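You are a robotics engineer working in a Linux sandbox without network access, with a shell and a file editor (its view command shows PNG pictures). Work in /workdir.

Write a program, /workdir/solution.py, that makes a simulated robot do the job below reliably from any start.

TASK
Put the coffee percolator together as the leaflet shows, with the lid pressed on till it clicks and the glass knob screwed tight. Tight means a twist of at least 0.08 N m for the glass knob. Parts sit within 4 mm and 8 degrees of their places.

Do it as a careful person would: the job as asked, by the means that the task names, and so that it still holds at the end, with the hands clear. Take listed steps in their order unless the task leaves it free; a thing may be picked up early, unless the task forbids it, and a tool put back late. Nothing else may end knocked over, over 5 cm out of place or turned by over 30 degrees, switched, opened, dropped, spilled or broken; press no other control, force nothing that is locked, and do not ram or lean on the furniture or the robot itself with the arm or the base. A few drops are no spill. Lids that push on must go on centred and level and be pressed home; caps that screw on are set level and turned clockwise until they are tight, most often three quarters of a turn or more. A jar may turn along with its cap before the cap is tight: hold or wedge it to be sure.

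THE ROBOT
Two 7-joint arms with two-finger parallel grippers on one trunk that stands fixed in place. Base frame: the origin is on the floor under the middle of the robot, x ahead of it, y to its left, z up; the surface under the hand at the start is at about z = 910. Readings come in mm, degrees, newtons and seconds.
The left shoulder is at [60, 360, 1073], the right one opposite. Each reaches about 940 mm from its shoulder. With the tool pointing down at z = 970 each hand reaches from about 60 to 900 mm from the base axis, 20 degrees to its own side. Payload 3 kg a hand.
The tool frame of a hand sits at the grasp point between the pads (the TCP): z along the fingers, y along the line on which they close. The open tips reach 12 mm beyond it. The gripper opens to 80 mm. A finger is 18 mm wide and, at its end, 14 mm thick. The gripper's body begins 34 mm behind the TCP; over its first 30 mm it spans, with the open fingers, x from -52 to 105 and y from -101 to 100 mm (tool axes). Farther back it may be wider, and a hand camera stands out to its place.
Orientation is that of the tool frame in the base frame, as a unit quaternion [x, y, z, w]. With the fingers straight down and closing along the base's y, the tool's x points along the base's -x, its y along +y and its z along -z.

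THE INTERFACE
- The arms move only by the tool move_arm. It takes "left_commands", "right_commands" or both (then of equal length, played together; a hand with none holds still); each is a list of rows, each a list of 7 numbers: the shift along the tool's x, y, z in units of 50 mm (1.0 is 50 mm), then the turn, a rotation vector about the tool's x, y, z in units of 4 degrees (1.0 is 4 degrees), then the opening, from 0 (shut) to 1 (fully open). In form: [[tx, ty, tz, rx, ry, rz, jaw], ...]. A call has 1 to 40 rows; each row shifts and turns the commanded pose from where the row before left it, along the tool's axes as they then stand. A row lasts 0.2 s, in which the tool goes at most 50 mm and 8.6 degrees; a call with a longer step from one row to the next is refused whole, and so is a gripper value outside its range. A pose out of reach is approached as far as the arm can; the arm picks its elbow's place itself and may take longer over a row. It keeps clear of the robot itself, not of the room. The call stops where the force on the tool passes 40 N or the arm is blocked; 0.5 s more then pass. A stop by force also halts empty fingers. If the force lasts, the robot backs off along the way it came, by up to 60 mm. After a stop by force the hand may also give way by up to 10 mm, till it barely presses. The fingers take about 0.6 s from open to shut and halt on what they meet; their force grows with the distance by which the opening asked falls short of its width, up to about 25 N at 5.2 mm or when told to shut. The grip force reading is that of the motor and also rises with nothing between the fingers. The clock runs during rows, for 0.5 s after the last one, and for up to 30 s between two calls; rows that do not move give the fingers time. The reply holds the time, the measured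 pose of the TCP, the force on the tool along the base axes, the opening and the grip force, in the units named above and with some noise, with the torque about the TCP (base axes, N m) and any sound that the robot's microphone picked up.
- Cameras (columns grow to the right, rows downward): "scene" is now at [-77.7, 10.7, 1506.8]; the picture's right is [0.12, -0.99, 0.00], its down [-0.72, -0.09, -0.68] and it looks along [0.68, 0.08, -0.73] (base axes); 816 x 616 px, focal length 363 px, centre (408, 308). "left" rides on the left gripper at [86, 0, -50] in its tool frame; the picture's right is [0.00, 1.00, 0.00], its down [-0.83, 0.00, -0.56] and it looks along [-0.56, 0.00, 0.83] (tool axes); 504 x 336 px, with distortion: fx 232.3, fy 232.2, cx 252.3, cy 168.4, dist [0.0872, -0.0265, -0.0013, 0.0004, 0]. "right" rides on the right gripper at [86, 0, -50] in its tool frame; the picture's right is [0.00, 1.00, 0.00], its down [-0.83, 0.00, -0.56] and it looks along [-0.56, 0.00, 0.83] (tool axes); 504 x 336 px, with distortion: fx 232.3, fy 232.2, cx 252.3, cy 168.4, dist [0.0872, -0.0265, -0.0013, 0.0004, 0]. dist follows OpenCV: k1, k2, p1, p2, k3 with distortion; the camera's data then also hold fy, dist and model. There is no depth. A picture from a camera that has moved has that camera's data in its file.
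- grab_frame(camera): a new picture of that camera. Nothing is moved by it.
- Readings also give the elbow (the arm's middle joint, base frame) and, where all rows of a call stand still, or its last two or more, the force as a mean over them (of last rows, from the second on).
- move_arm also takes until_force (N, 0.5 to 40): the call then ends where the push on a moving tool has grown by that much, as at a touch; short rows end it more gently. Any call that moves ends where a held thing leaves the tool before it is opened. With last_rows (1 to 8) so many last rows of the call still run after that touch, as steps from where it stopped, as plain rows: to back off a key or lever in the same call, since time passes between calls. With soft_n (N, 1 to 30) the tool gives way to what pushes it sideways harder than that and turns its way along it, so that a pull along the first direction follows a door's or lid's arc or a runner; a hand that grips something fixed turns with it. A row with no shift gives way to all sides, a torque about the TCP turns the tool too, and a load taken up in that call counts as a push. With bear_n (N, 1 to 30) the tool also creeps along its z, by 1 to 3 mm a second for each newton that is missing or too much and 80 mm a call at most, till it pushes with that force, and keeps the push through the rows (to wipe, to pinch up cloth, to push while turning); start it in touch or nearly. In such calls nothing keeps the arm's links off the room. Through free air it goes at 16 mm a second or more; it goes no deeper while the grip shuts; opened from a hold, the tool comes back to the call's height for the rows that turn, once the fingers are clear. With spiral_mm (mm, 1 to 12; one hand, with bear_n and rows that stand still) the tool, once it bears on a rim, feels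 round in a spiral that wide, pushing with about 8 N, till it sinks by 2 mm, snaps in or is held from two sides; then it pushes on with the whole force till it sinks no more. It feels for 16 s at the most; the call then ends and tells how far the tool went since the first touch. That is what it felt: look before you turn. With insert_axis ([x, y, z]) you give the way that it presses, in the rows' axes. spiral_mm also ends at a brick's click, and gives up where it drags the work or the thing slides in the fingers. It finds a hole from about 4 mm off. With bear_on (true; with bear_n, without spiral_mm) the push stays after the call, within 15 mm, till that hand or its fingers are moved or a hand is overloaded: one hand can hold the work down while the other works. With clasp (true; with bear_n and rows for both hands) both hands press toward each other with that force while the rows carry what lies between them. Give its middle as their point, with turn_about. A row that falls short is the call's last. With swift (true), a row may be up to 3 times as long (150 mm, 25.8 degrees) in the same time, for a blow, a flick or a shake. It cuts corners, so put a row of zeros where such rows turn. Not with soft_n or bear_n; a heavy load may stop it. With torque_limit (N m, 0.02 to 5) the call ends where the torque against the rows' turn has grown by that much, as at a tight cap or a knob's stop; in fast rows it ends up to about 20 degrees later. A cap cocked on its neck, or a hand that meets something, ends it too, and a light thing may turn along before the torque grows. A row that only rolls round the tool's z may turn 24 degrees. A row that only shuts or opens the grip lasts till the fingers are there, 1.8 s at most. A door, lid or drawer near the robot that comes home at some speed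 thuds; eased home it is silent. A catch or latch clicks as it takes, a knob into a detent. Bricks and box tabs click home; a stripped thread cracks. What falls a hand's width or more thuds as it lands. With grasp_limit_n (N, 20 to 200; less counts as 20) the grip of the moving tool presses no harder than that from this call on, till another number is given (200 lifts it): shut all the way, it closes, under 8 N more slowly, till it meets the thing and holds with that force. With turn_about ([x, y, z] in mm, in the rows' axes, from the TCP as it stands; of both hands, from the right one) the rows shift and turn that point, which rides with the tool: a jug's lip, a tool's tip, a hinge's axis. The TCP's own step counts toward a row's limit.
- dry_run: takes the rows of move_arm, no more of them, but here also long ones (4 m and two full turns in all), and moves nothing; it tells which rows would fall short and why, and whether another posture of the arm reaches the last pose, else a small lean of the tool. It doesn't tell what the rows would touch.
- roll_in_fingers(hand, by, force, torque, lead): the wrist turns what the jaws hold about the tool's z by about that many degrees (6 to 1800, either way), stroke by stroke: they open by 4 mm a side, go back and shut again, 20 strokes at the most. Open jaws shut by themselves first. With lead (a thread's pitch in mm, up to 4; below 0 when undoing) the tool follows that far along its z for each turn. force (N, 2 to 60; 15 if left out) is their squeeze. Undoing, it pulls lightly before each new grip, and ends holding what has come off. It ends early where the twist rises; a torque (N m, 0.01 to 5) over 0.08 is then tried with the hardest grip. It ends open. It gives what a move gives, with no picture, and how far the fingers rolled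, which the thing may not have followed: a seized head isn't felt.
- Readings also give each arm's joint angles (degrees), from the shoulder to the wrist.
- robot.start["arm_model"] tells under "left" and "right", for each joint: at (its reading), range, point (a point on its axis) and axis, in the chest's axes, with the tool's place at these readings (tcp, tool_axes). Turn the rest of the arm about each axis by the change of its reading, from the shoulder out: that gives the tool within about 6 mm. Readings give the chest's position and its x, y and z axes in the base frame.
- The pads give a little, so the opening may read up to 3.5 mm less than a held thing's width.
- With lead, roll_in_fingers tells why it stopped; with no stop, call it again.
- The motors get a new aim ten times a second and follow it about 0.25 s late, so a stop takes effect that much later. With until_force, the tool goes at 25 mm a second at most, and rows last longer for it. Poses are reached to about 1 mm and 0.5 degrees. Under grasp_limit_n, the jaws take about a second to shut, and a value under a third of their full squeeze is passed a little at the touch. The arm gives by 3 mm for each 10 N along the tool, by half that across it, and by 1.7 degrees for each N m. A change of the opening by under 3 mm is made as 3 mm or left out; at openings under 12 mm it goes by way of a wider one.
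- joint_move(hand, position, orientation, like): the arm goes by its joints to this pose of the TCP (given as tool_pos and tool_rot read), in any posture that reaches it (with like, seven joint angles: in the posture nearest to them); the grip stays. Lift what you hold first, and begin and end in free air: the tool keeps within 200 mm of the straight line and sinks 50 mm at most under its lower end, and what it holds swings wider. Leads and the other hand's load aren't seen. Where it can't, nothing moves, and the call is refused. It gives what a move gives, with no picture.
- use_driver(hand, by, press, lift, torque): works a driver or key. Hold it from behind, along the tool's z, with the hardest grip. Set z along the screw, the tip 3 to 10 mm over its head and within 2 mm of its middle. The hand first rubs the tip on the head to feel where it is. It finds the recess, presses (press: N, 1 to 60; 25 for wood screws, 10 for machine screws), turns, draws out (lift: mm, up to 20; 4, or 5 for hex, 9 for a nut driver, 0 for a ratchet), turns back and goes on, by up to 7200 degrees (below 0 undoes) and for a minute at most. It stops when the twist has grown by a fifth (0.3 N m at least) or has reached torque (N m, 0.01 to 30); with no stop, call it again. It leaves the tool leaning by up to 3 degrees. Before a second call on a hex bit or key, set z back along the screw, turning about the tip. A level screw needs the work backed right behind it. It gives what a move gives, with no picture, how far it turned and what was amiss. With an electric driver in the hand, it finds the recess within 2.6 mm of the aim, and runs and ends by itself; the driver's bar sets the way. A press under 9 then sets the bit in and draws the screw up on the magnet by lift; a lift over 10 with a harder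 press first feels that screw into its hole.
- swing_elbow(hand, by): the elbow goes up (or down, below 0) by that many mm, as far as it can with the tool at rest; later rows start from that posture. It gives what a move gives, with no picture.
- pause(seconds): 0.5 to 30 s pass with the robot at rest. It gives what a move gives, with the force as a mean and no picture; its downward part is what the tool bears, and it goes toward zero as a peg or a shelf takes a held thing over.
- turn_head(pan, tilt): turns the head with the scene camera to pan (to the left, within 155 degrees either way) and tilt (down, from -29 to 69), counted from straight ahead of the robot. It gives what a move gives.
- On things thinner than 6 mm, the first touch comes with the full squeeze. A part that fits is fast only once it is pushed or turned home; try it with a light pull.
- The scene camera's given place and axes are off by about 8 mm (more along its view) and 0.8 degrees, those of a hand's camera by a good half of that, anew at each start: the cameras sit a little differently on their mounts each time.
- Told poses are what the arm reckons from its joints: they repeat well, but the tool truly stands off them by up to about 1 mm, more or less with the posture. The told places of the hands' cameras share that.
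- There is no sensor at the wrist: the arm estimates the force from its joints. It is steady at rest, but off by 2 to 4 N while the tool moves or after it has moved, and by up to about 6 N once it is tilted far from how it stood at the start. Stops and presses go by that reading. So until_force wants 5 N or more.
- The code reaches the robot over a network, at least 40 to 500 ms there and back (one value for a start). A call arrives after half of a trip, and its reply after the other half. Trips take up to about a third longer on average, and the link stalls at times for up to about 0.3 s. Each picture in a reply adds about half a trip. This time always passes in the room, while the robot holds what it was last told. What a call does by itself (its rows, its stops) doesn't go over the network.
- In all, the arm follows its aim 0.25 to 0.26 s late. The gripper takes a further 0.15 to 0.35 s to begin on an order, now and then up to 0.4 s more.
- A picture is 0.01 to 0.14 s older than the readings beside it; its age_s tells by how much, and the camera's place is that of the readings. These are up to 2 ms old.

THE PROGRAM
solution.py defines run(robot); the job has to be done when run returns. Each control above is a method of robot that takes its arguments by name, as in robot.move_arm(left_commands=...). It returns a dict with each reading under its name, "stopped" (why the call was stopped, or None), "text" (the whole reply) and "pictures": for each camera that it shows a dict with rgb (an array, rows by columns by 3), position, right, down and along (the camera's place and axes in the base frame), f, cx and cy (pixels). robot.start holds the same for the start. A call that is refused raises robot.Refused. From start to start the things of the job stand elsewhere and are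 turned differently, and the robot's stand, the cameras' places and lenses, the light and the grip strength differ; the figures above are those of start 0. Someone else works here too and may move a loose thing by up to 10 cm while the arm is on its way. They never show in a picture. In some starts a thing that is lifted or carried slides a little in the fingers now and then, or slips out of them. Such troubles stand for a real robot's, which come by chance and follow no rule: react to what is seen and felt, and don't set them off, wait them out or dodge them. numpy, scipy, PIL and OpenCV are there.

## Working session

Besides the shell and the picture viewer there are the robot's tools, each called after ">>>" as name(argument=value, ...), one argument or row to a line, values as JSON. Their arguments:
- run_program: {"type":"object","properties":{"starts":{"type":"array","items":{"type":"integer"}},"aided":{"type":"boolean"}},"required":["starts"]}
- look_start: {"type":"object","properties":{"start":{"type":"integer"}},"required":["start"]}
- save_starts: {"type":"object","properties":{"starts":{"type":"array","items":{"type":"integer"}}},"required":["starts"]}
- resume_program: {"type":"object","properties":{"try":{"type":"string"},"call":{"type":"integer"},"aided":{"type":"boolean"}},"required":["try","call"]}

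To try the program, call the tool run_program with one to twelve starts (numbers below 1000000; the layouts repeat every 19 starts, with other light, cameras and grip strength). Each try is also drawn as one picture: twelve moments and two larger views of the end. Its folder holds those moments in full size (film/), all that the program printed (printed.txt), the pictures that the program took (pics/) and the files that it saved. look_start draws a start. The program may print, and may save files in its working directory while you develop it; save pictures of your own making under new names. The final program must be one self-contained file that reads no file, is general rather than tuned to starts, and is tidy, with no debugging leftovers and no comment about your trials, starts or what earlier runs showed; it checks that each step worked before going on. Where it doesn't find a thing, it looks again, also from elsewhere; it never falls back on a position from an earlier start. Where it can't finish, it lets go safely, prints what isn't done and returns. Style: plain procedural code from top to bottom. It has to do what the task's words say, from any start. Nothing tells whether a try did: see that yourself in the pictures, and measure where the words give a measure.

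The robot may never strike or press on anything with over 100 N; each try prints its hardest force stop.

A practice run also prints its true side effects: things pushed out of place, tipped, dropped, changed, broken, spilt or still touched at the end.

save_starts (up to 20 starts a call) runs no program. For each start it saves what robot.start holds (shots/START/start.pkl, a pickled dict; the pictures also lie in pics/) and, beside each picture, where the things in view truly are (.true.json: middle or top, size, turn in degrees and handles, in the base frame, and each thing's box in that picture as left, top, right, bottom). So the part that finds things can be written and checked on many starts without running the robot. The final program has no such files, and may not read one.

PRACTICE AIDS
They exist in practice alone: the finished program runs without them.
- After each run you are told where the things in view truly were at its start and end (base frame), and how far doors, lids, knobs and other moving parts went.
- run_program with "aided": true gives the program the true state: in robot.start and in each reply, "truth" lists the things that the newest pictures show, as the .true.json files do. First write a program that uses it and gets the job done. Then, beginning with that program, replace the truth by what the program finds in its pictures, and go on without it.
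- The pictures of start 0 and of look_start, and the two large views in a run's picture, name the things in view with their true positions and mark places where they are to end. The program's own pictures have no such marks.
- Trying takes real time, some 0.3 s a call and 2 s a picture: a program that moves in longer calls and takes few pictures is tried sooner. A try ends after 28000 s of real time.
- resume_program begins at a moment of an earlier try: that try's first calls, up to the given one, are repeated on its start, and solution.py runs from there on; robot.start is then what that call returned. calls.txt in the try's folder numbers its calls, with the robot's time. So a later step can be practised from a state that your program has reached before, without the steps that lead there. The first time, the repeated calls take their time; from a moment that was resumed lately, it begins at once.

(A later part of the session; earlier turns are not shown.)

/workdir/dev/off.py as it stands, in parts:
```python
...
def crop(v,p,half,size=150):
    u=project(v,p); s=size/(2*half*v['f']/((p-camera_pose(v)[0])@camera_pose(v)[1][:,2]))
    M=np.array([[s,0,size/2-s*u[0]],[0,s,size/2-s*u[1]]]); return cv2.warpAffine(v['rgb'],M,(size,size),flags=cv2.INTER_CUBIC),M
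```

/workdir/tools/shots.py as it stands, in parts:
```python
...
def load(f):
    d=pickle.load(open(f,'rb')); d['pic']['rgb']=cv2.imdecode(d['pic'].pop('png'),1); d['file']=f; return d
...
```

```bash
cd /workdir; cat > tools/seats.py <<'E'
import sys,glob,json,numpy as np
from PIL import Image,ImageDraw
runs=sorted(glob.glob('/workdir/runs/%s_start*'%sys.argv[1])); S=150
im=Image.new('RGB',(S*9,S*len(runs))); dr=ImageDraw.Draw(im)
for r,d in enumerate(runs):
    seq=[]; seats=[]
    for f in sorted(glob.glob(d+'/pics/*.png')):
        if '000_' in f or 'scene' in f: continue
        j=json.load(open(f[:-4]+'.json')); A=np.array([j['right'],j['down'],j['along']]).T
        z=(np.array(j['position'])+A@[0,43,89.7])[2]; seq.append(z)
        if abs(z-1144.5)<0.1: pass
        seats.append((f,np.array(j['position']),A,j))
    zs=np.array([s[1][2] for s in seats]); 
    tcp=[]
    for f,p,A,j in seats:
        ty=A[:,0]; tz=0.83*A[:,2]-0.56*A[:,1]; tx=np.cross(ty,tz); tcp.append(p-86*tx+50*tz)
    tcp=np.array(tcp); k=0
    print(d[-3:],'pictures',len(seats),'at survey height',int((abs(tcp[:,2]-1220)<5).sum()),'|',' '.join('%d'%(z-910) for z in tcp[14:,2]))
    for n,((f,p,A,j),t) in enumerate(zip(seats,tcp)):
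        if abs(t[2]-1145)<4.5 and k<9 and n>14:
            im.paste(Image.open(f).crop((252-85,215-100,252+85,215+70)).resize((S,S)),(k*S,r*S)); dr.text((k*S+2,r*S+2),d[-3:]+' '+f.split('/')[-1][:3],fill='yellow'); k+=1
im.save('/workdir/view/a.png')
E
python tools/seats.py 053; cat runs/053*/printed.txt | head
```

```text
210 pictures 46 at survey height 15 | 270 174 319 233 164 69 223 234 190 94 224 234 168 73 226 235 184 89 184 183 88 311 235 232 171 75 239 234 231 232 232 231
211 pictures 43 at survey height 15 | 271 176 319 234 163 68 225 234 190 95 224 235 166 72 224 234 184 89 310 234 233 172 77 239 234 233 232 233 232
212 pictures 44 at survey height 15 | 269 174 319 232 162 67 223 234 191 95 224 234 167 72 226 235 182 88 310 235 234 171 76 241 236 233 234 233 233 231
213 pictures 50 at survey height 18 | 281 193 244 309 309 308 269 175 318 234 162 66 224 233 190 94 223 233 165 70 223 233 185 90 310 235 228 173 79 239 235 232 231 231 231 231
214 pictures 43 at survey height 15 | 268 174 319 233 162 66 224 234 190 96 224 234 166 72 225 235 183 88 310 235 232 170 75 239 234 232 232 232 233
215 pictures 46 at survey height 15 | 271 176 318 232 163 68 224 234 192 96 223 233 167 72 224 234 181 86 183 182 88 310 235 233 171 75 239 235 233 232 233 233
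216 pictures 50 at survey height 15 | 269 175 320 233 163 68 224 234 190 95 224 234 166 72 224 234 184 90 310 233 233 169 74 239 234 232 232 232 232 232 232 232 233 232 232 232
217 pictures 66 at survey height 32 | 280 195 245 309 309 309 269 174 319 233 164 69 223 234 190 96 224 234 166 73 226 235 183 89 309 309 309 309 309 309 308 311 310 311 310 310 310 309 183 88 310 236 232 171 76 240 236 234 233 232 232 232
218 pictures 46 at survey height 15 | 268 173 318 232 161 66 224 234 190 95 189 190 95 223 234 165 71 224 233 184 89 310 235 231 173 78 240 235 231 231 231 232
219 pictures 46 at survey height 15 | 268 174 319 233 164 69 225 235 189 95 224 234 166 72 166 166 70 223 234 184 89 309 235 232 170 75 239 234 232 232 232 232
```

View /workdir/view/a.png

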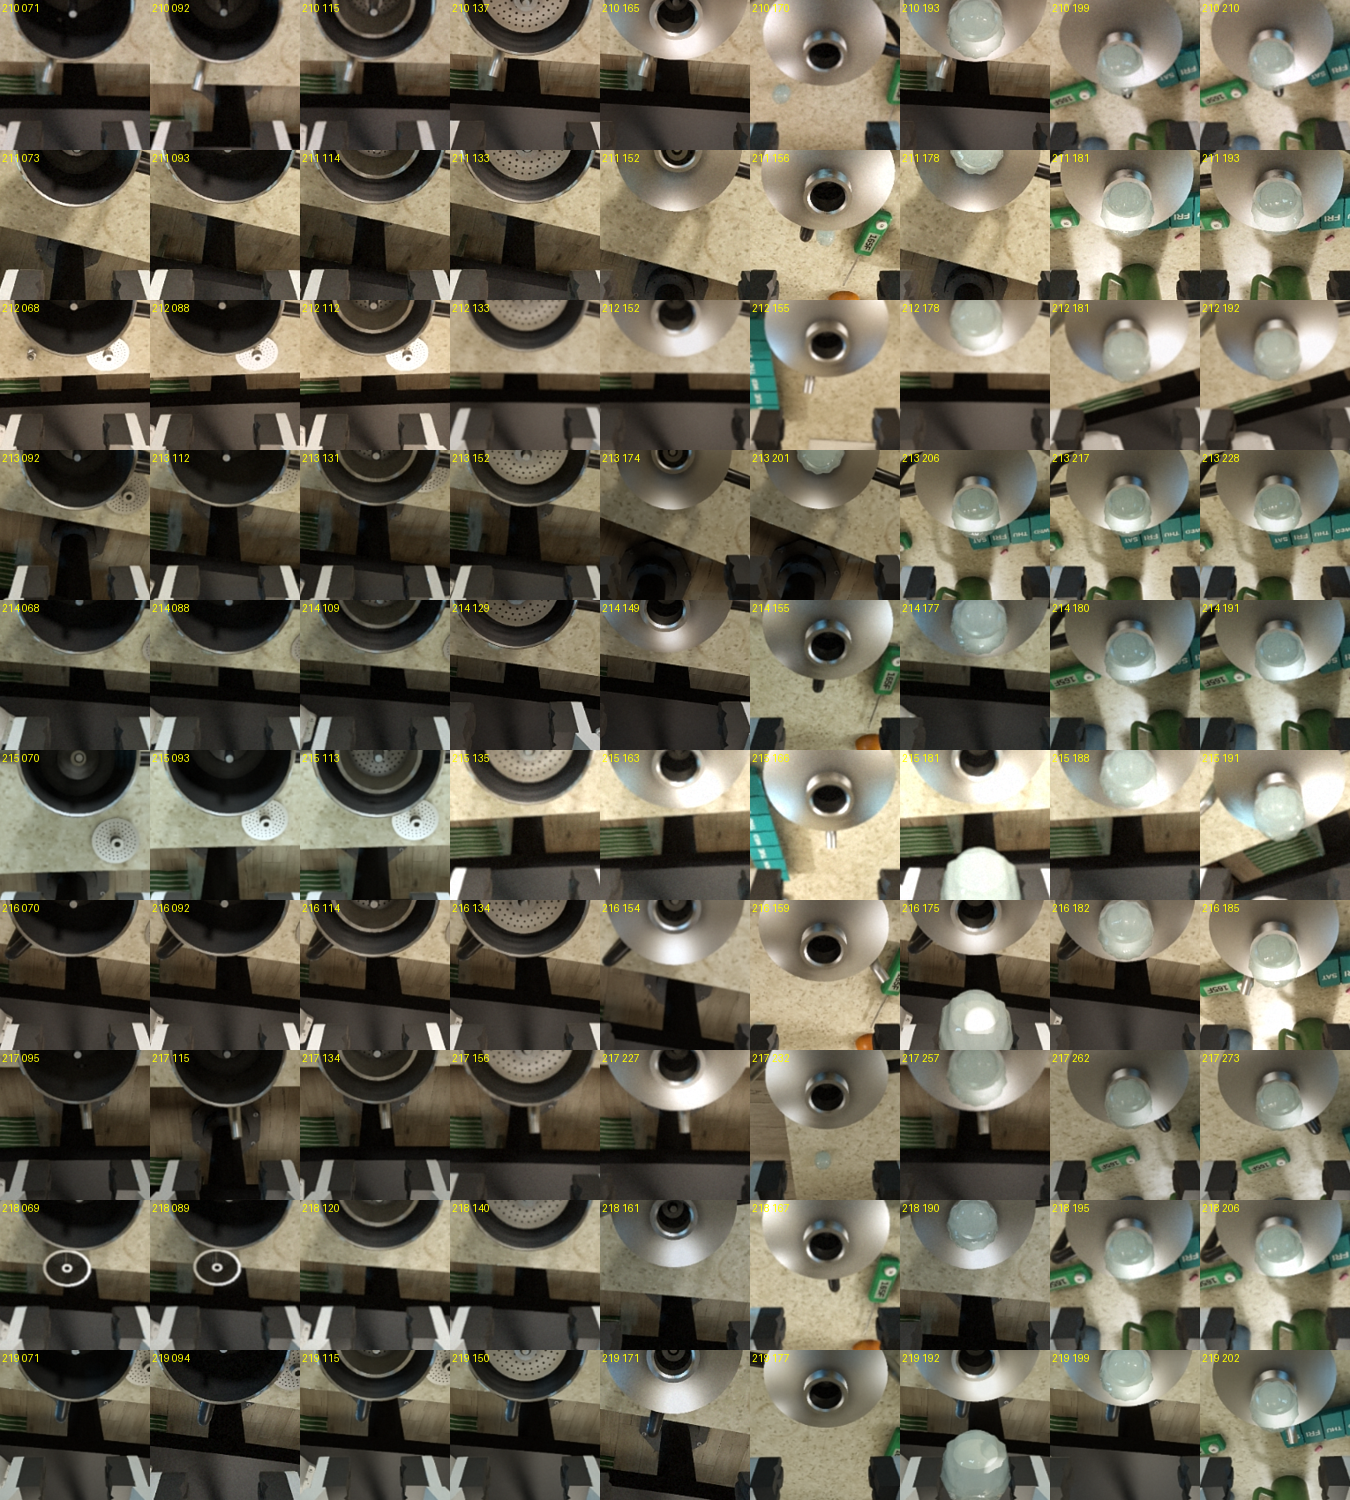

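```bash
cd /workdir && cmp solution.py dev/final_c.py && echo same && wc -l solution.py && ls && cat tools/seats.py && ls -d */053* 2>/dev/null | head -20
```

```text
same
1534 solution.py
build_dev.sh
build_exp.sh
build_final.sh
dev
pics
runs
shots
solution.py
src
start0
tools
view
import sys,glob,json,numpy as np
from PIL import Image,ImageDraw
runs=sorted(glob.glob('/workdir/runs/%s_start*'%sys.argv[1])); S=150
im=Image.new('RGB',(S*9,S*len(runs))); dr=ImageDraw.Draw(im)
for r,d in enumerate(runs):
    seq=[]; seats=[]
    for f in sorted(glob.glob(d+'/pics/*.png')):
        if '000_' in f or 'scene' in f: continue
        j=json.load(open(f[:-4]+'.json')); A=np.array([j['right'],j['down'],j['along']]).T
        z=(np.array(j['position'])+A@[0,43,89.7])[2]; seq.append(z)
        if abs(z-1144.5)<0.1: pass
        seats.append((f,np.array(j['position']),A,j))
    zs=np.array([s[1][2] for s in seats]); 
    tcp=[]
    for f,p,A,j in seats:
        ty=A[:,0]; tz=0.83*A[:,2]-0.56*A[:,1]; tx=np.cross(ty,tz); tcp.append(p-86*tx+50*tz)
    tcp=np.array(tcp); k=0
    print(d[-3:],'pictures',len(seats),'at survey height',int((abs(tcp[:,2]-1220)<5).sum()),'|',' '.join('%d'%(z-910) for z in tcp[14:,2]))
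    for n,((f,p,A,j),t) in enumerate(zip(seats,tcp)):
        if abs(t[2]-1145)<4.5 and k<9 and n>14:
            im.paste(Image.open(f).crop((252-85,215-100,252+85,215+70)).resize((S,S)),(k*S,r*S)); dr.text((k*S+2,r*S+2),d[-3:]+' '+f.split('/')[-1][:3],fill='yellow'); k+=1
im.save('/workdir/view/a.png')
runs/053_start210
runs/053_start211
runs/053_start212
runs/053_start213
runs/053_start214
runs/053_start215
runs/053_start216
runs/053_start217
runs/053_start218
runs/053_start219
```

```bash
cd /workdir && sed -n 1,420p solution.py
```

```text
"""Put the percolator together: stem, spring, basket, plate, the lid pressed home and the knob screwed tight."""
import re
from contextlib import suppress

import cv2
import numpy as np
from scipy.ndimage import map_coordinates
from scipy.optimize import differential_evolution, least_squares
from scipy.spatial.transform import Rotation

COUNTER = 910.0
SIDE = {'left': 1, 'right': -1}
SHOULDER = {hand: np.array([60.0, 360.0 * side, 1073.0]) for hand, side in SIDE.items()}
CAMERA_IN_TOOL = np.array([86.0, 0.0, -50.0])
REACH = 697.0
UP = np.array([0.0, 0.0, 1.0])
ARM = {}


# ---------------------------------------------------------------- moving the arms

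def tool_axes(yaw, tilt):
    """Fingers down, the camera looking toward yaw; tilt swings the fingers toward yaw."""
    return Rotation.from_euler('ZY', [yaw, -tilt], degrees=True).as_matrix() @ np.diag([-1.0, 1.0, -1.0])


def turn_between(first, second):
    return Rotation.from_matrix(first.T @ second).as_rotvec(degrees=True)


def heading(degrees):
    return np.array([np.cos(np.radians(degrees)), np.sin(np.radians(degrees)), 0.0])


def bearing(origin, point):
    return np.degrees(np.arctan2(point[1] - origin[1], point[0] - origin[0]))


def wrapped(degrees):
    return (degrees + 180) % 360 - 180


def listen(reply):
    """The lid snaps as it latches and pops as it comes loose."""
    for sound in re.findall(r'snap|pop', ' '.join(re.findall(r'heard:.*', reply['text']))):
        ROOM['latched'] = sound == 'snap'


def take_readings(hand, reply, trust=1.0):
    """Note the readings and draw the reckoned commanded pose toward the measured one."""
    arm = ARM[hand]
    arm['at'] = np.array(reply[hand + '_tool_pos'], float)
    arm['axes'] = Rotation.from_quat(reply[hand + '_tool_rot']).as_matrix()
    arm['joints'] = np.array(reply[hand + '_joint angles'], float)
    arm['width'] = reply[hand + '_grip_width']
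    arm['twist'] = reply[hand + '_wrist_torque'][2]
    arm['stopped'] = reply.get('stopped')
    listen(reply)
    slack = turn_between(arm['aim_axes'], arm['axes'])
    if np.linalg.norm(arm['at'] - arm['aim']) > 2.5 or np.linalg.norm(slack) > 2:
        trust = 1.0
    arm['aim'] = arm['aim'] + trust * (arm['at'] - arm['aim'])
    arm['aim_axes'] = arm['aim_axes'] @ Rotation.from_rotvec(trust * slack, degrees=True).as_matrix()
    middle = bearing(SHOULDER[hand], arm['at']) - 45 * SIDE[hand]
    arm['yaw'] = middle + wrapped(bearing((0, 0), arm['aim_axes'][:, 1]) - 90 - middle)
    arm['tilt'] = np.degrees(np.arcsin(-arm['aim_axes'][2, 0]))


def stretch(hand, poses):
    """How far the wrist's centre is from the shoulder at poses of (x, y, z, yaw, tilt)."""
    poses = np.asarray(poses, float)
    yaw, tilt = np.radians(poses[..., 3]), np.radians(poses[..., 4])
    along = np.stack([np.cos(yaw) * np.sin(tilt), np.sin(yaw) * np.sin(tilt), -np.cos(tilt)], -1)
    back = SHOULDER[hand] - (poses[..., :3] - 207 * along)
    axial = (back * along).sum(-1)
    return np.hypot(axial, np.sqrt((back * back).sum(-1) - axial ** 2) - 88)


def within_reach(hand, poses):
    """The poses, drawn in toward the shoulder as far as the arm needs."""
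    poses = np.array(poses, float)
    for _ in range(4):
        out = poses[..., :2] - SHOULDER[hand][:2]
        excess = np.maximum(stretch(hand, poses) - REACH - 5, 0)
        poses[..., :2] -= out * (excess / np.linalg.norm(out, axis=-1))[..., None]
    return poses


def pose_of(hand):
    return np.r_[ARM[hand]['aim'], ARM[hand]['yaw'], ARM[hand]['tilt']]


def raised(pose, by):
    return np.asarray(pose, float) + [0, 0, by, 0, 0]


def backed(pose, by):
    """The pose drawn back along the fingers."""
    return pose - np.r_[by * tool_axes(*pose[3:])[:, 2], 0, 0]


def line_to(hand, start, goal, step):
    count = int(max(np.linalg.norm((goal - start)[:3]) / step, np.linalg.norm((goal - start)[3:]) / 6.5)) + 1
    return within_reach(hand, np.linspace(start, goal, count + 1)[1:])


def move(robot, hand, *goals, step=38.0, **options):
    """Go through the goal poses in straight lines; tells whether the hand got to the last."""
    arm = ARM[hand]
    corners = [pose_of(hand)] + [np.asarray(goal, float) for goal in goals]
    poses = np.concatenate([line_to(hand, a, b, step) for a, b in zip(corners, corners[1:])])
    for first in range(0, len(poses), 39):
        rows = []
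        for pose in poses[first:first + 39]:
            shift = (pose[:3] - arm['aim']) @ arm['aim_axes']
            shift /= max(1, np.linalg.norm(shift) / 49)
            turn = turn_between(arm['aim_axes'], tool_axes(*pose[3:]))
            turn /= max(1, np.linalg.norm(turn) / 8.5)
            rows.append([*(shift / 50), *(turn / 4), arm['jaw'] / 80])
            arm['aim'] = arm['aim'] + arm['aim_axes'] @ shift
            arm['aim_axes'] = arm['aim_axes'] @ Rotation.from_rotvec(turn, degrees=True).as_matrix()
        rows.append([0] * 6 + [arm['jaw'] / 80])
        reply = robot.move_arm(**{hand + '_commands': np.array(rows, float).tolist()}, **options)
        take_readings(hand, reply, 1.0 if reply['stopped'] else 0.25)
        if reply['stopped'] or np.linalg.norm(arm['at'] - pose[:3]) > 4:
            return False
    return True


def park(robot, hand):
    """Take the hand up and aside, and there undo the twist that its rounds have left in the arm."""
    arm, goal = ARM[hand], [340, 470 * SIDE[hand], 1260, 0, 0]
    if np.linalg.norm(arm['at'] - goal[:3]) > 20:
        move(robot, hand, raised(pose_of(hand), max(0, 1225 - arm['at'][2])), goal)
    posture = arm.setdefault('posture', arm['joints'].tolist())
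    if np.abs(arm['joints'] - posture).max() > 8 and arm['at'][2] > 1160:
        with suppress(robot.Refused):
            take_readings(hand, robot.joint_move(hand=hand, position=goal[:3], orientation=[0, 1, 0, 0], like=posture))


def set_jaws(robot, hand, opening):
    ARM[hand]['jaw'] = opening
    reply = robot.move_arm(**{hand + '_commands': [[0.0] * 6 + [opening / 80]] * 3})
    take_readings(hand, reply, 0.0)
    return ARM[hand]['width']


def wake_arms(robot):
    for hand in SIDE:
        ARM[hand] = dict(aim=np.zeros(3), aim_axes=np.eye(3), jaw=80.0, holds=None, fix=np.zeros(6))
        take_readings(hand, robot.start)


# ---------------------------------------------------------------- the percolator's parts (mm, heights from each foot)

# bulk: cylinders (radius, top) that hold the part; least: the lowest match at which a picture shows it;
# grip, opening, width: height of the grasp, the jaws' opening before it and in it;
# entry, let_go, seat: height of the foot where it meets the pot's parts, where it is let go and where it rests;
# view: height and angle from which the hand that holds it looks at the pot.
PARTS = {
    'pot': dict(bulk=[(54, 135)], least=0.14),
    'stem': dict(bulk=[(29, 10), (9, 132)], least=0.10, grip=120, opening=30, width=8.0,
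                 entry=136, let_go=4, seat=4, view=(320, 11)),
    'spring': dict(bulk=[(8, 16)], least=0.15, grip=14, opening=30, width=14.0,
                   entry=136, let_go=107, seat=54, view=(225, 16)),
    'basket': dict(bulk=[(36, 45)], least=0.14, grip=41, opening=25, width=14.3,
                   entry=136, let_go=79, seat=70, view=(225, 13)),
    'plate': dict(bulk=[(36, 4), (9, 16)], least=0.12, grip=17, opening=36, width=17.0,
                  entry=136, let_go=115, seat=115, view=(225, 15)),
    'lid': dict(bulk=[(51, 10), (35, 15), (17, 31)], least=0.09, grip=33, opening=54, width=32.3,
                entry=136, let_go=129, seat=129, view=(310, 12)),
    'knob': dict(bulk=[(17, 31)], least=0.10, grip=21, opening=54, width=32.8,
                 entry=161, let_go=157, seat=157, view=(240, 21)),
}
ORDER = ['stem', 'spring', 'basket', 'plate', 'lid', 'knob']
PLACE = {}
FALLEN = {}
PARTS_IN = []
NOT_THERE = []
MISSED_GRASPS = []
ROOM = {'latched': False}
CELL = 4.0
TALLEST = 270.0


class Unfinished(Exception):
    pass


# ---------------------------------------------------------------- the hand cameras

TCP_IN_CAMERA = np.array([0.0, 43.0, 89.7])
CIRCLE = np.array([heading(angle) for angle in np.arange(0, 360, 7.5)])
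TONES = np.float32([[1 / 3, -1.6], [1 / 3, 0], [1 / 3, 1.6]])


def camera_pose(view, fix=None):
    """Place and axes of a picture's camera, corrected for how it sits on its mount."""
    fix = ARM[view['hand']]['fix'] if fix is None else fix
    axes = view['axes']
    return view['position'] + axes @ fix[:3], axes @ Rotation.from_rotvec(fix[3:6], degrees=True).as_matrix()


def project(view, points):
    place, axes = camera_pose(view)
    local = (np.asarray(points) - place) @ axes
    x, y = (local[..., k] / np.maximum(local[..., 2], 1e-3) for k in (0, 1))
    k1, k2, p1, p2, k3 = view['dist']
    r2 = np.minimum(x * x + y * y, 2.0)
    gain = 1 + r2 * (k1 + r2 * (k2 + r2 * k3))
    u = view['f'] * (x * gain + 2 * p1 * x * y + p2 * (r2 + 2 * x * x)) + view['cx']
    v = view['fy'] * (y * gain + p1 * (r2 + 2 * y * y) + 2 * p2 * x * y) + view['cy']
    return np.clip(np.stack([u, v], -1), -2000, 2000).astype(np.float32)


def sight_lines(view, pixels):
    lens = np.array([[view['f'], 0, view['cx']], [0, view['fy'], view['cy']], [0, 0, 1]])
    flat = cv2.undistortPointsIter(np.reshape(pixels, (-1, 1, 2)).astype(float), lens, np.array(view['dist'], float),
                                   None, None, (3, 30, 1e-9))[:, 0]
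    return np.c_[flat, np.ones(len(flat))]


def sample(image, pixels):
    return cv2.remap(image, pixels, None, cv2.INTER_LINEAR)


def level_grid(box, z, cell):
    """Points of a level plane; box is (x from, x to, y from, y to)."""
    xs, ys = np.arange(box[0], box[1], cell), np.arange(box[2], box[3], cell)
    return np.stack(np.broadcast_arrays(xs[:, None], ys[None], z), -1)


def hull_mask(view, points, mask):
    """Blank what a body with these points covers, as far as it lies in front of the camera."""
    points = points[(points - view['position']) @ view['axes'][:, 2] > 15]
    if len(points):
        cv2.fillConvexPoly(mask, cv2.convexHull(project(view, points[None])[0].astype(np.int32)), 0)


def prepare(picture, hand):
    arm = ARM[hand]
    left, _, right = np.linalg.svd(np.array([picture['right'], picture['down'], picture['along']], float).T)
    view = dict(picture, hand=hand, axes=left @ right, position=arm['at'] - left @ right @ TCP_IN_CAMERA,
                cx=picture['cx'] - 0.4, cy=picture['cy'] - 0.4)
    view['log'] = np.log(picture['rgb'].astype(np.float32) + 12)
    tones = cv2.GaussianBlur(view['log'] @ TONES, (0, 0), 0.7)
    view['slopes'] = np.dstack(np.gradient(tones, axis=(1, 0)))
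    tint = cv2.GaussianBlur(view['log'][..., 1:] - view['log'][..., :1], (0, 0), 1.2)
    tint -= np.median(tint, (0, 1))
    vivid = (np.abs(tint[..., 0]) > 0.38) | (tint[..., 1] < -0.6)
    view['dull'] = 1 - cv2.dilate(cv2.morphologyEx(np.float32(vivid), cv2.MORPH_OPEN, np.ones((3, 3))), np.ones((7, 7)))
    view['clear'] = np.zeros(picture['rgb'].shape[:2], np.float32)
    view['clear'][3:-3, 3:-3] = 1
    for side in (1, -1):
        for outline in (((-1, 14), (16, 14), (-1, -14), (22, -14)), ((-1, -10), (20, 0), (10, -45), (42, -45))):
            corners = [(x, side * (arm['width'] / 2 + y), z) for x in (-11, 11) for y, z in outline]
            hull_mask(view, arm['at'] + np.array(corners) @ arm['axes'].T, view['clear'])
    for radius, top in PARTS[arm['holds']]['bulk'] if arm['holds'] in ORDER else ():
        foot = arm['at'] + arm['axes'] @ arm['part']
        hull_mask(view, foot + (radius + 2) * CIRCLE + np.array([-4, top])[:, None, None] * UP, view['clear'])
    return view


def counter_texture(view, grid, cell):
    """The picture laid on a level grid with its shading taken out, and where it is usable."""
    pixels = project(view, grid)
    grey = cv2.remap(view['log'].mean(2), pixels, None, cv2.INTER_CUBIC, borderMode=cv2.BORDER_REPLICATE)
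    away = grid - camera_pose(view)[0]
    usable = (sample(view['clear'], pixels) > 0.99) & (np.hypot(away[..., 0], away[..., 1]) < -1.2 * away[..., 2])
    return cv2.GaussianBlur(grey, (0, 0), 0.7) - cv2.GaussianBlur(grey, (0, 0), 4 / cell), usable


def match_patches(views, box, z, cell, reach):
    """Pairs of sight lines that meet on the same patch of the counter's pattern."""
    half = 12
    grid = level_grid(box, z, cell)
    layers = [counter_texture(view, grid, cell) for view in views]
    whole = [cv2.erode(usable.astype(np.uint8), np.ones((2 * half + 1,) * 2)) > 0 for _, usable in layers]
    edge = half + reach
    pairs = []
    for a in range(len(views)):
        for b in range(a):
            found = []
            for i, j in np.argwhere((whole[a] & whole[b])[edge:-edge:16, edge:-edge:16]) * 16 + edge:
                fit = cv2.matchTemplate(layers[b][0][i - edge:i + edge + 1, j - edge:j + edge + 1],
                                        layers[a][0][i - half:i + half + 1, j - half:j + half + 1],
                                        cv2.TM_CCOEFF_NORMED)
                k, m = np.unravel_index(fit.argmax(), fit.shape)
                if fit[k, m] < 0.6 or not 0 < k < 2 * reach or not 0 < m < 2 * reach:
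                    continue
                after, before = fit[[k + 1, k], [m, m + 1]], fit[[k - 1, k], [m, m - 1]]
                bend = 2 * fit[k, m] - after - before
                if bend.min() > 0.04:
                    shift = np.array([k, m]) - reach + 0.5 * (after - before) / bend
                    found.append([grid[i, j], grid[i, j] + np.r_[shift * cell, 0]])
            if len(found) > 3:
                found = np.array(found)
                pairs.append([(views[n], sight_lines(views[n], project(views[n], found[:, k])))
                              for k, n in enumerate((a, b))])
    return pairs


def on_level(view, lines, z, fix=None):
    place, axes = camera_pose(view, fix)
    lines = lines @ axes.T
    return place + lines * ((z - place[2]) / lines[:, 2])[:, None]


def calibrate(views, box):
    """Find how both cameras sit on their mounts; gives the counter's height."""
    z = COUNTER
    for cell, reach, scales in ((2.0, 18, (5, 1.5, 0.5)), (1.5, 4, (0.4,)), (1.2, 3, (0.3,))):
        pairs = []
        for hand in SIDE:
            pairs += match_patches([view for view in views if view['hand'] == hand], box, z, cell, reach)

        def gaps(values):
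            fix = dict(zip(SIDE, (values[:6], values[6:12])))
            ends = [[on_level(view, lines, values[12], fix[view['hand']]) for view, lines in pair] for pair in pairs]
            return np.concatenate([(a - b)[:, :2].ravel() for a, b in ends]
                                  + [values[:12] / np.tile([20, 20, 20, 2, 2, 2], 2), (values[12:] - COUNTER) / 10])

        values = np.r_[ARM['left']['fix'], ARM['right']['fix'], z]
        for scale in scales:
            values = least_squares(gaps, values, loss='cauchy', f_scale=scale).x
        ARM['left']['fix'], ARM['right']['fix'], z = values[:6], values[6:12], values[12]
    return z


# ---------------------------------------------------------------- finding the parts in pictures

RINGS = {
    'pot': [(45.6, 135, 1), (49.1, 134.3, 0.6)],
    'stem': [(29, 5, 1)],
    'basket': [(32.5, 44.5, 1), (36, 44.5, 0.7), (4.7, 42, 0.4), (7.4, 42, 0.3)],
    'plate': [(35.9, 3.3, 1), (4.9, 16.3, 0.5)],
    'lid': [(50.5, 10.3, 1), (12.3, 30, 0.5), (16.5, 31.5, 0.2)],
    'tip': [(2.5, 136, 1)],
}
HULLS = {
    'knob': [(11.5, 0), (16.2, 8.5), (16.2, 21.5), (13.7, 26.3), (6, 30.5)],
    'spring': [(7, 0.7), (7, 15.3)],
    'basket': [(36, 0.5), (36, 44.5)],
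}
HANDLE = [(60, 116), (68, 116), (76, 115), (84, 110), (88, 100), (88, 88), (88, 76), (88, 64), (86, 52)]
FINE = 1.5


def laid_flat(view, box, z):
    """The picture's log colours on a level grid, where they are usable, and where they are dull as steel or glass."""
    grid = level_grid(box, z, FINE)
    pixels = project(view, grid)
    away = grid - camera_pose(view)[0]
    usable = (sample(view['clear'], pixels) > 0.99) & (np.hypot(away[..., 0], away[..., 1]) < -1.5 * away[..., 2])
    usable = cv2.erode(usable.astype(np.float32), np.ones((5, 5)))
    return sample(view['log'], pixels), usable, usable * sample(view['dull'], pixels)


def unhidden(view, name):
    """The view without the stretches that the other parts cover."""
    clear = view['clear'].copy()
    for x, y, radius, top in columns(skip=[name, ARM[view['hand']]['holds']]):
        hull_mask(view, [x, y, 0] + radius * CIRCLE + np.array([ROOM['z'], top])[:, None, None] * UP, clear)
    return dict(view, clear=clear)


def polar_kernel(reach):
    steps = FINE * np.arange(-int(reach / FINE), int(reach / FINE) + 1)
    return np.hypot(steps[:, None], steps[None]), np.arctan2(steps[None], steps[:, None])


def spread(image, kernel, total=None):
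    return cv2.filter2D(image, -1, kernel / (total or kernel.sum()), borderType=cv2.BORDER_CONSTANT)


def ring_scores(view, name, box, z):
    """For each place of the foot: how well edges follow the part's circles, and how much of them is in view."""
    score = seen = 0
    for radius, height, weight in RINGS[name]:
        flat, usable, dull = laid_flat(view, box, z + height)
        tones = cv2.GaussianBlur(flat @ TONES, (0, 0), 0.7)
        down, across = np.gradient(tones, axis=(0, 1))
        strength = dull / ((down ** 2 + across ** 2).sum(2) + 0.02 ** 2)
        out, angle = polar_kernel(radius + 4)
        ring = np.exp(-0.5 * (out - radius) ** 2)
        total = ring.sum() * sum(w for _, _, w in RINGS[name]) / weight
        score += spread((down ** 2 - across ** 2).sum(2) * strength, ring * np.cos(2 * angle), total)
        score += spread(2 * (down * across).sum(2) * strength, ring * np.sin(2 * angle), total)
        seen += spread(usable, ring, total)
    return score, seen


def blob_contrast(layer, radius, around):
    """By how much a disc stands above all that lies round it."""
    out, angle = polar_kernel(around[1])
    ring = (out > around[0]) & (out < around[1])
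    sides = [spread(layer, ring * (np.cos(angle - side) > 0.85)) for side in np.radians(range(0, 360, 45))]
    return spread(layer, 1.0 * (out < radius)) - np.sort(sides, 0)[-2:].mean(0)


def blob_scores(view, name, box, z):
    """The same for the knob, by its green tint, and for the spring, by its dark bore and its glinting coils."""
    flat, usable, dull = laid_flat(unhidden(view, name), box, z + (15 if name == 'knob' else 9))
    disc = 1.0 * (polar_kernel(30)[0] < (22 if name == 'knob' else 11))
    seen = 1.0 * (spread(usable, disc) > 0.97)
    if name == 'knob':
        cues = [blob_contrast(flat @ np.float32([-1, 0.7, 0.3]), 14, (22, 28)) / 0.16]
    else:
        grey = flat.mean(2)
        ground = cv2.medianBlur(np.uint8(grey * 45), 25) / np.float32(45)
        slope = np.hypot(*np.gradient(cv2.GaussianBlur(grey, (0, 0), 0.6)))
        cues = [cv2.dilate(blob_contrast(-grey, 3.5, (8, 13)), np.ones((3, 3))) / 0.6,
                blob_contrast(np.minimum(np.abs(grey - ground), 0.5), 7, (14, 24)) / 0.25,
                blob_contrast(np.minimum(slope, 0.2), 7, (14, 24)) / 0.08]
    return np.clip(cues, 0, 1).mean(0) * seen * (spread(dull, disc) > 0.85), seen


def scan(views, name, box, z):
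    """Places of a level grid and how much the part seems to stand at each, from 0 to about 1."""
    score, seen = 0, 0
```

```bash
cd /workdir && ls runs/053_start217 runs/053_start217/film && cat runs/053_start217/calls.txt | cut -c1-170 | sed -n 1,200p
```

```text
runs/053_start217:
calls.txt
film
film.png
pics
printed.txt
solution.py

runs/053_start217/film:
00_0s.png
01_24s.png
02_53s.png
03_74s.png
04_139s.png
05_183s.png
06_234s.png
07_299s.png
08_371s.png
09_437s.png
10_546s.png
11_656s.png
1 3.1 s move_arm
2 6.0 s move_arm
3 7.3 s move_arm
4 11.3 s move_arm
5 11.5 s grab_frame
6 14.4 s move_arm
7 14.7 s grab_frame
8 18.4 s move_arm
9 18.6 s grab_frame
10 21.3 s move_arm
11 21.5 s grab_frame
12 23.6 s move_arm
13 23.8 s grab_frame
14 30.5 s move_arm
15 30.8 s grab_frame
16 34.9 s move_arm
17 35.1 s grab_frame
18 39.1 s move_arm
19 40.5 s joint_move
20 41.9 s move_arm
21 45.8 s move_arm
22 46.1 s grab_frame
23 49.0 s move_arm
24 49.2 s grab_frame
25 52.9 s move_arm
26 53.1 s grab_frame
27 55.8 s move_arm
28 56.0 s grab_frame
29 58.1 s move_arm
30 58.4 s grab_frame
31 65.0 s move_arm
32 65.3 s grab_frame
33 69.4 s move_arm
34 69.6 s grab_frame
35 73.7 s move_arm
36 75.1 s joint_move
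37 107.5 s move_arm
38 112.0 s move_arm
39 112.3 s grab_frame
40 114.5 s move_arm
41 114.8 s grab_frame
42 116.2 s move_arm
43 118.6 s move_arm
44 120.3 s move_arm
45 123.7 s move_arm
46 125.4 s move_arm
47 127.5 s move_arm
48 127.8 s grab_frame
49 129.9 s move_arm
50 138.6 s move_arm
51 140.6 s move_arm
52 140.8 s grab_frame
53 149.7 s move_arm
54 150.0 s grab_frame
55 155.2 s move_arm
56 155.5 s grab_frame
57 158.6 s move_arm
58 164.5 s move_arm
59 164.7 s grab_frame
60 166.9 s move_arm
61 167.1 s grab_frame
62 168.5 s move_arm
63 170.9 s move_arm
64 172.6 s move_arm
65 174.2 s move_arm
66 182.9 s move_arm
67 184.9 s move_arm
68 185.1 s grab_frame
69 187.4 s move_arm
70 196.2 s move_arm
71 200.7 s move_arm
72 202.4 s move_arm
73 204.0 s move_arm
74 205.7 s move_arm
75 206.0 s grab_frame
76 208.5 s move_arm
77 212.8 s move_arm
78 213.1 s grab_frame
79 215.4 s move_arm
80 215.6 s grab_frame
81 217.1 s move_arm
82 219.2 s move_arm
83 220.9 s move_arm
84 222.5 s move_arm
85 227.4 s move_arm
86 227.7 s grab_frame
87 230.4 s move_arm
88 234.3 s move_arm
89 236.1 s move_arm
90 237.6 s move_arm
91 239.6 s move_arm
92 239.8 s grab_frame
93 242.6 s move_arm
94 245.7 s move_arm
95 245.9 s grab_frame
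96 248.4 s move_arm
97 248.7 s grab_frame
98 250.3 s move_arm
99 252.5 s move_arm
100 254.4 s move_arm
101 256.0 s move_arm
102 259.7 s move_arm
103 260.0 s grab_frame
104 262.4 s move_arm
105 268.8 s move_arm
106 270.5 s move_arm
107 272.1 s move_arm
108 273.8 s move_arm
109 274.1 s grab_frame
110 282.4 s move_arm
111 284.8 s joint_move
112 286.7 s move_arm
113 292.4 s move_arm
114 292.7 s grab_frame
115 294.9 s move_arm
116 295.2 s grab_frame
117 296.6 s move_arm
118 299.0 s move_arm
119 300.7 s move_arm
120 302.2 s move_arm
121 306.6 s move_arm
122 306.8 s grab_frame
123 309.3 s move_arm
124 312.6 s move_arm
125 314.4 s move_arm
126 315.9 s move_arm
127 317.7 s move_arm
128 317.9 s grab_frame
129 320.6 s move_arm
130 326.7 s move_arm
131 327.0 s grab_frame
132 329.3 s move_arm
133 329.6 s grab_frame
134 331.1 s move_arm
135 333.5 s move_arm
136 335.2 s move_arm
137 336.8 s move_arm
138 338.3 s move_arm
139 340.2 s move_arm
140 341.9 s move_arm
141 346.0 s move_arm
142 348.0 s move_arm
143 351.9 s move_arm
144 352.2 s grab_frame
145 355.1 s move_arm
146 355.3 s grab_frame
147 359.0 s move_arm
148 359.2 s grab_frame
149 361.9 s move_arm
150 362.1 s grab_frame
151 364.2 s move_arm
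152 364.5 s grab_frame
153 371.1 s move_arm
154 371.4 s grab_frame
155 375.5 s move_arm
156 375.7 s grab_frame
157 379.8 s move_arm
158 381.1 s joint_move
159 382.9 s move_arm
160 386.8 s move_arm
161 387.1 s grab_frame
162 389.9 s move_arm
163 390.2 s grab_frame
164 393.9 s move_arm
165 394.1 s grab_frame
166 396.8 s move_arm
167 397.0 s grab_frame
168 399.1 s move_arm
169 399.3 s grab_frame
170 406.0 s move_arm
171 406.3 s grab_frame
172 410.4 s move_arm
173 410.6 s grab_frame
174 414.6 s move_arm
175 416.2 s joint_move
176 429.6 s move_arm
177 434.3 s move_arm
178 434.6 s grab_frame
179 436.9 s move_arm
180 437.1 s grab_frame
181 438.7 s move_arm
182 440.8 s move_arm
183 442.8 s move_arm
184 444.3 s move_arm
185 451.3 s move_arm
186 451.5 s grab_frame
187 454.7 s move_arm
188 457.2 s move_arm
189 458.9 s move_arm
190 460.5 s move_arm
191 462.0 s move_arm
192 462.3 s grab_frame
193 469.8 s move_arm
194 471.4 s joint_move
195 473.3 s move_arm
196 478.3 s move_arm
197 478.5 s grab_frame
198 481.0 s move_arm
199 484.3 s move_arm
200 486.6 s move_arm
```

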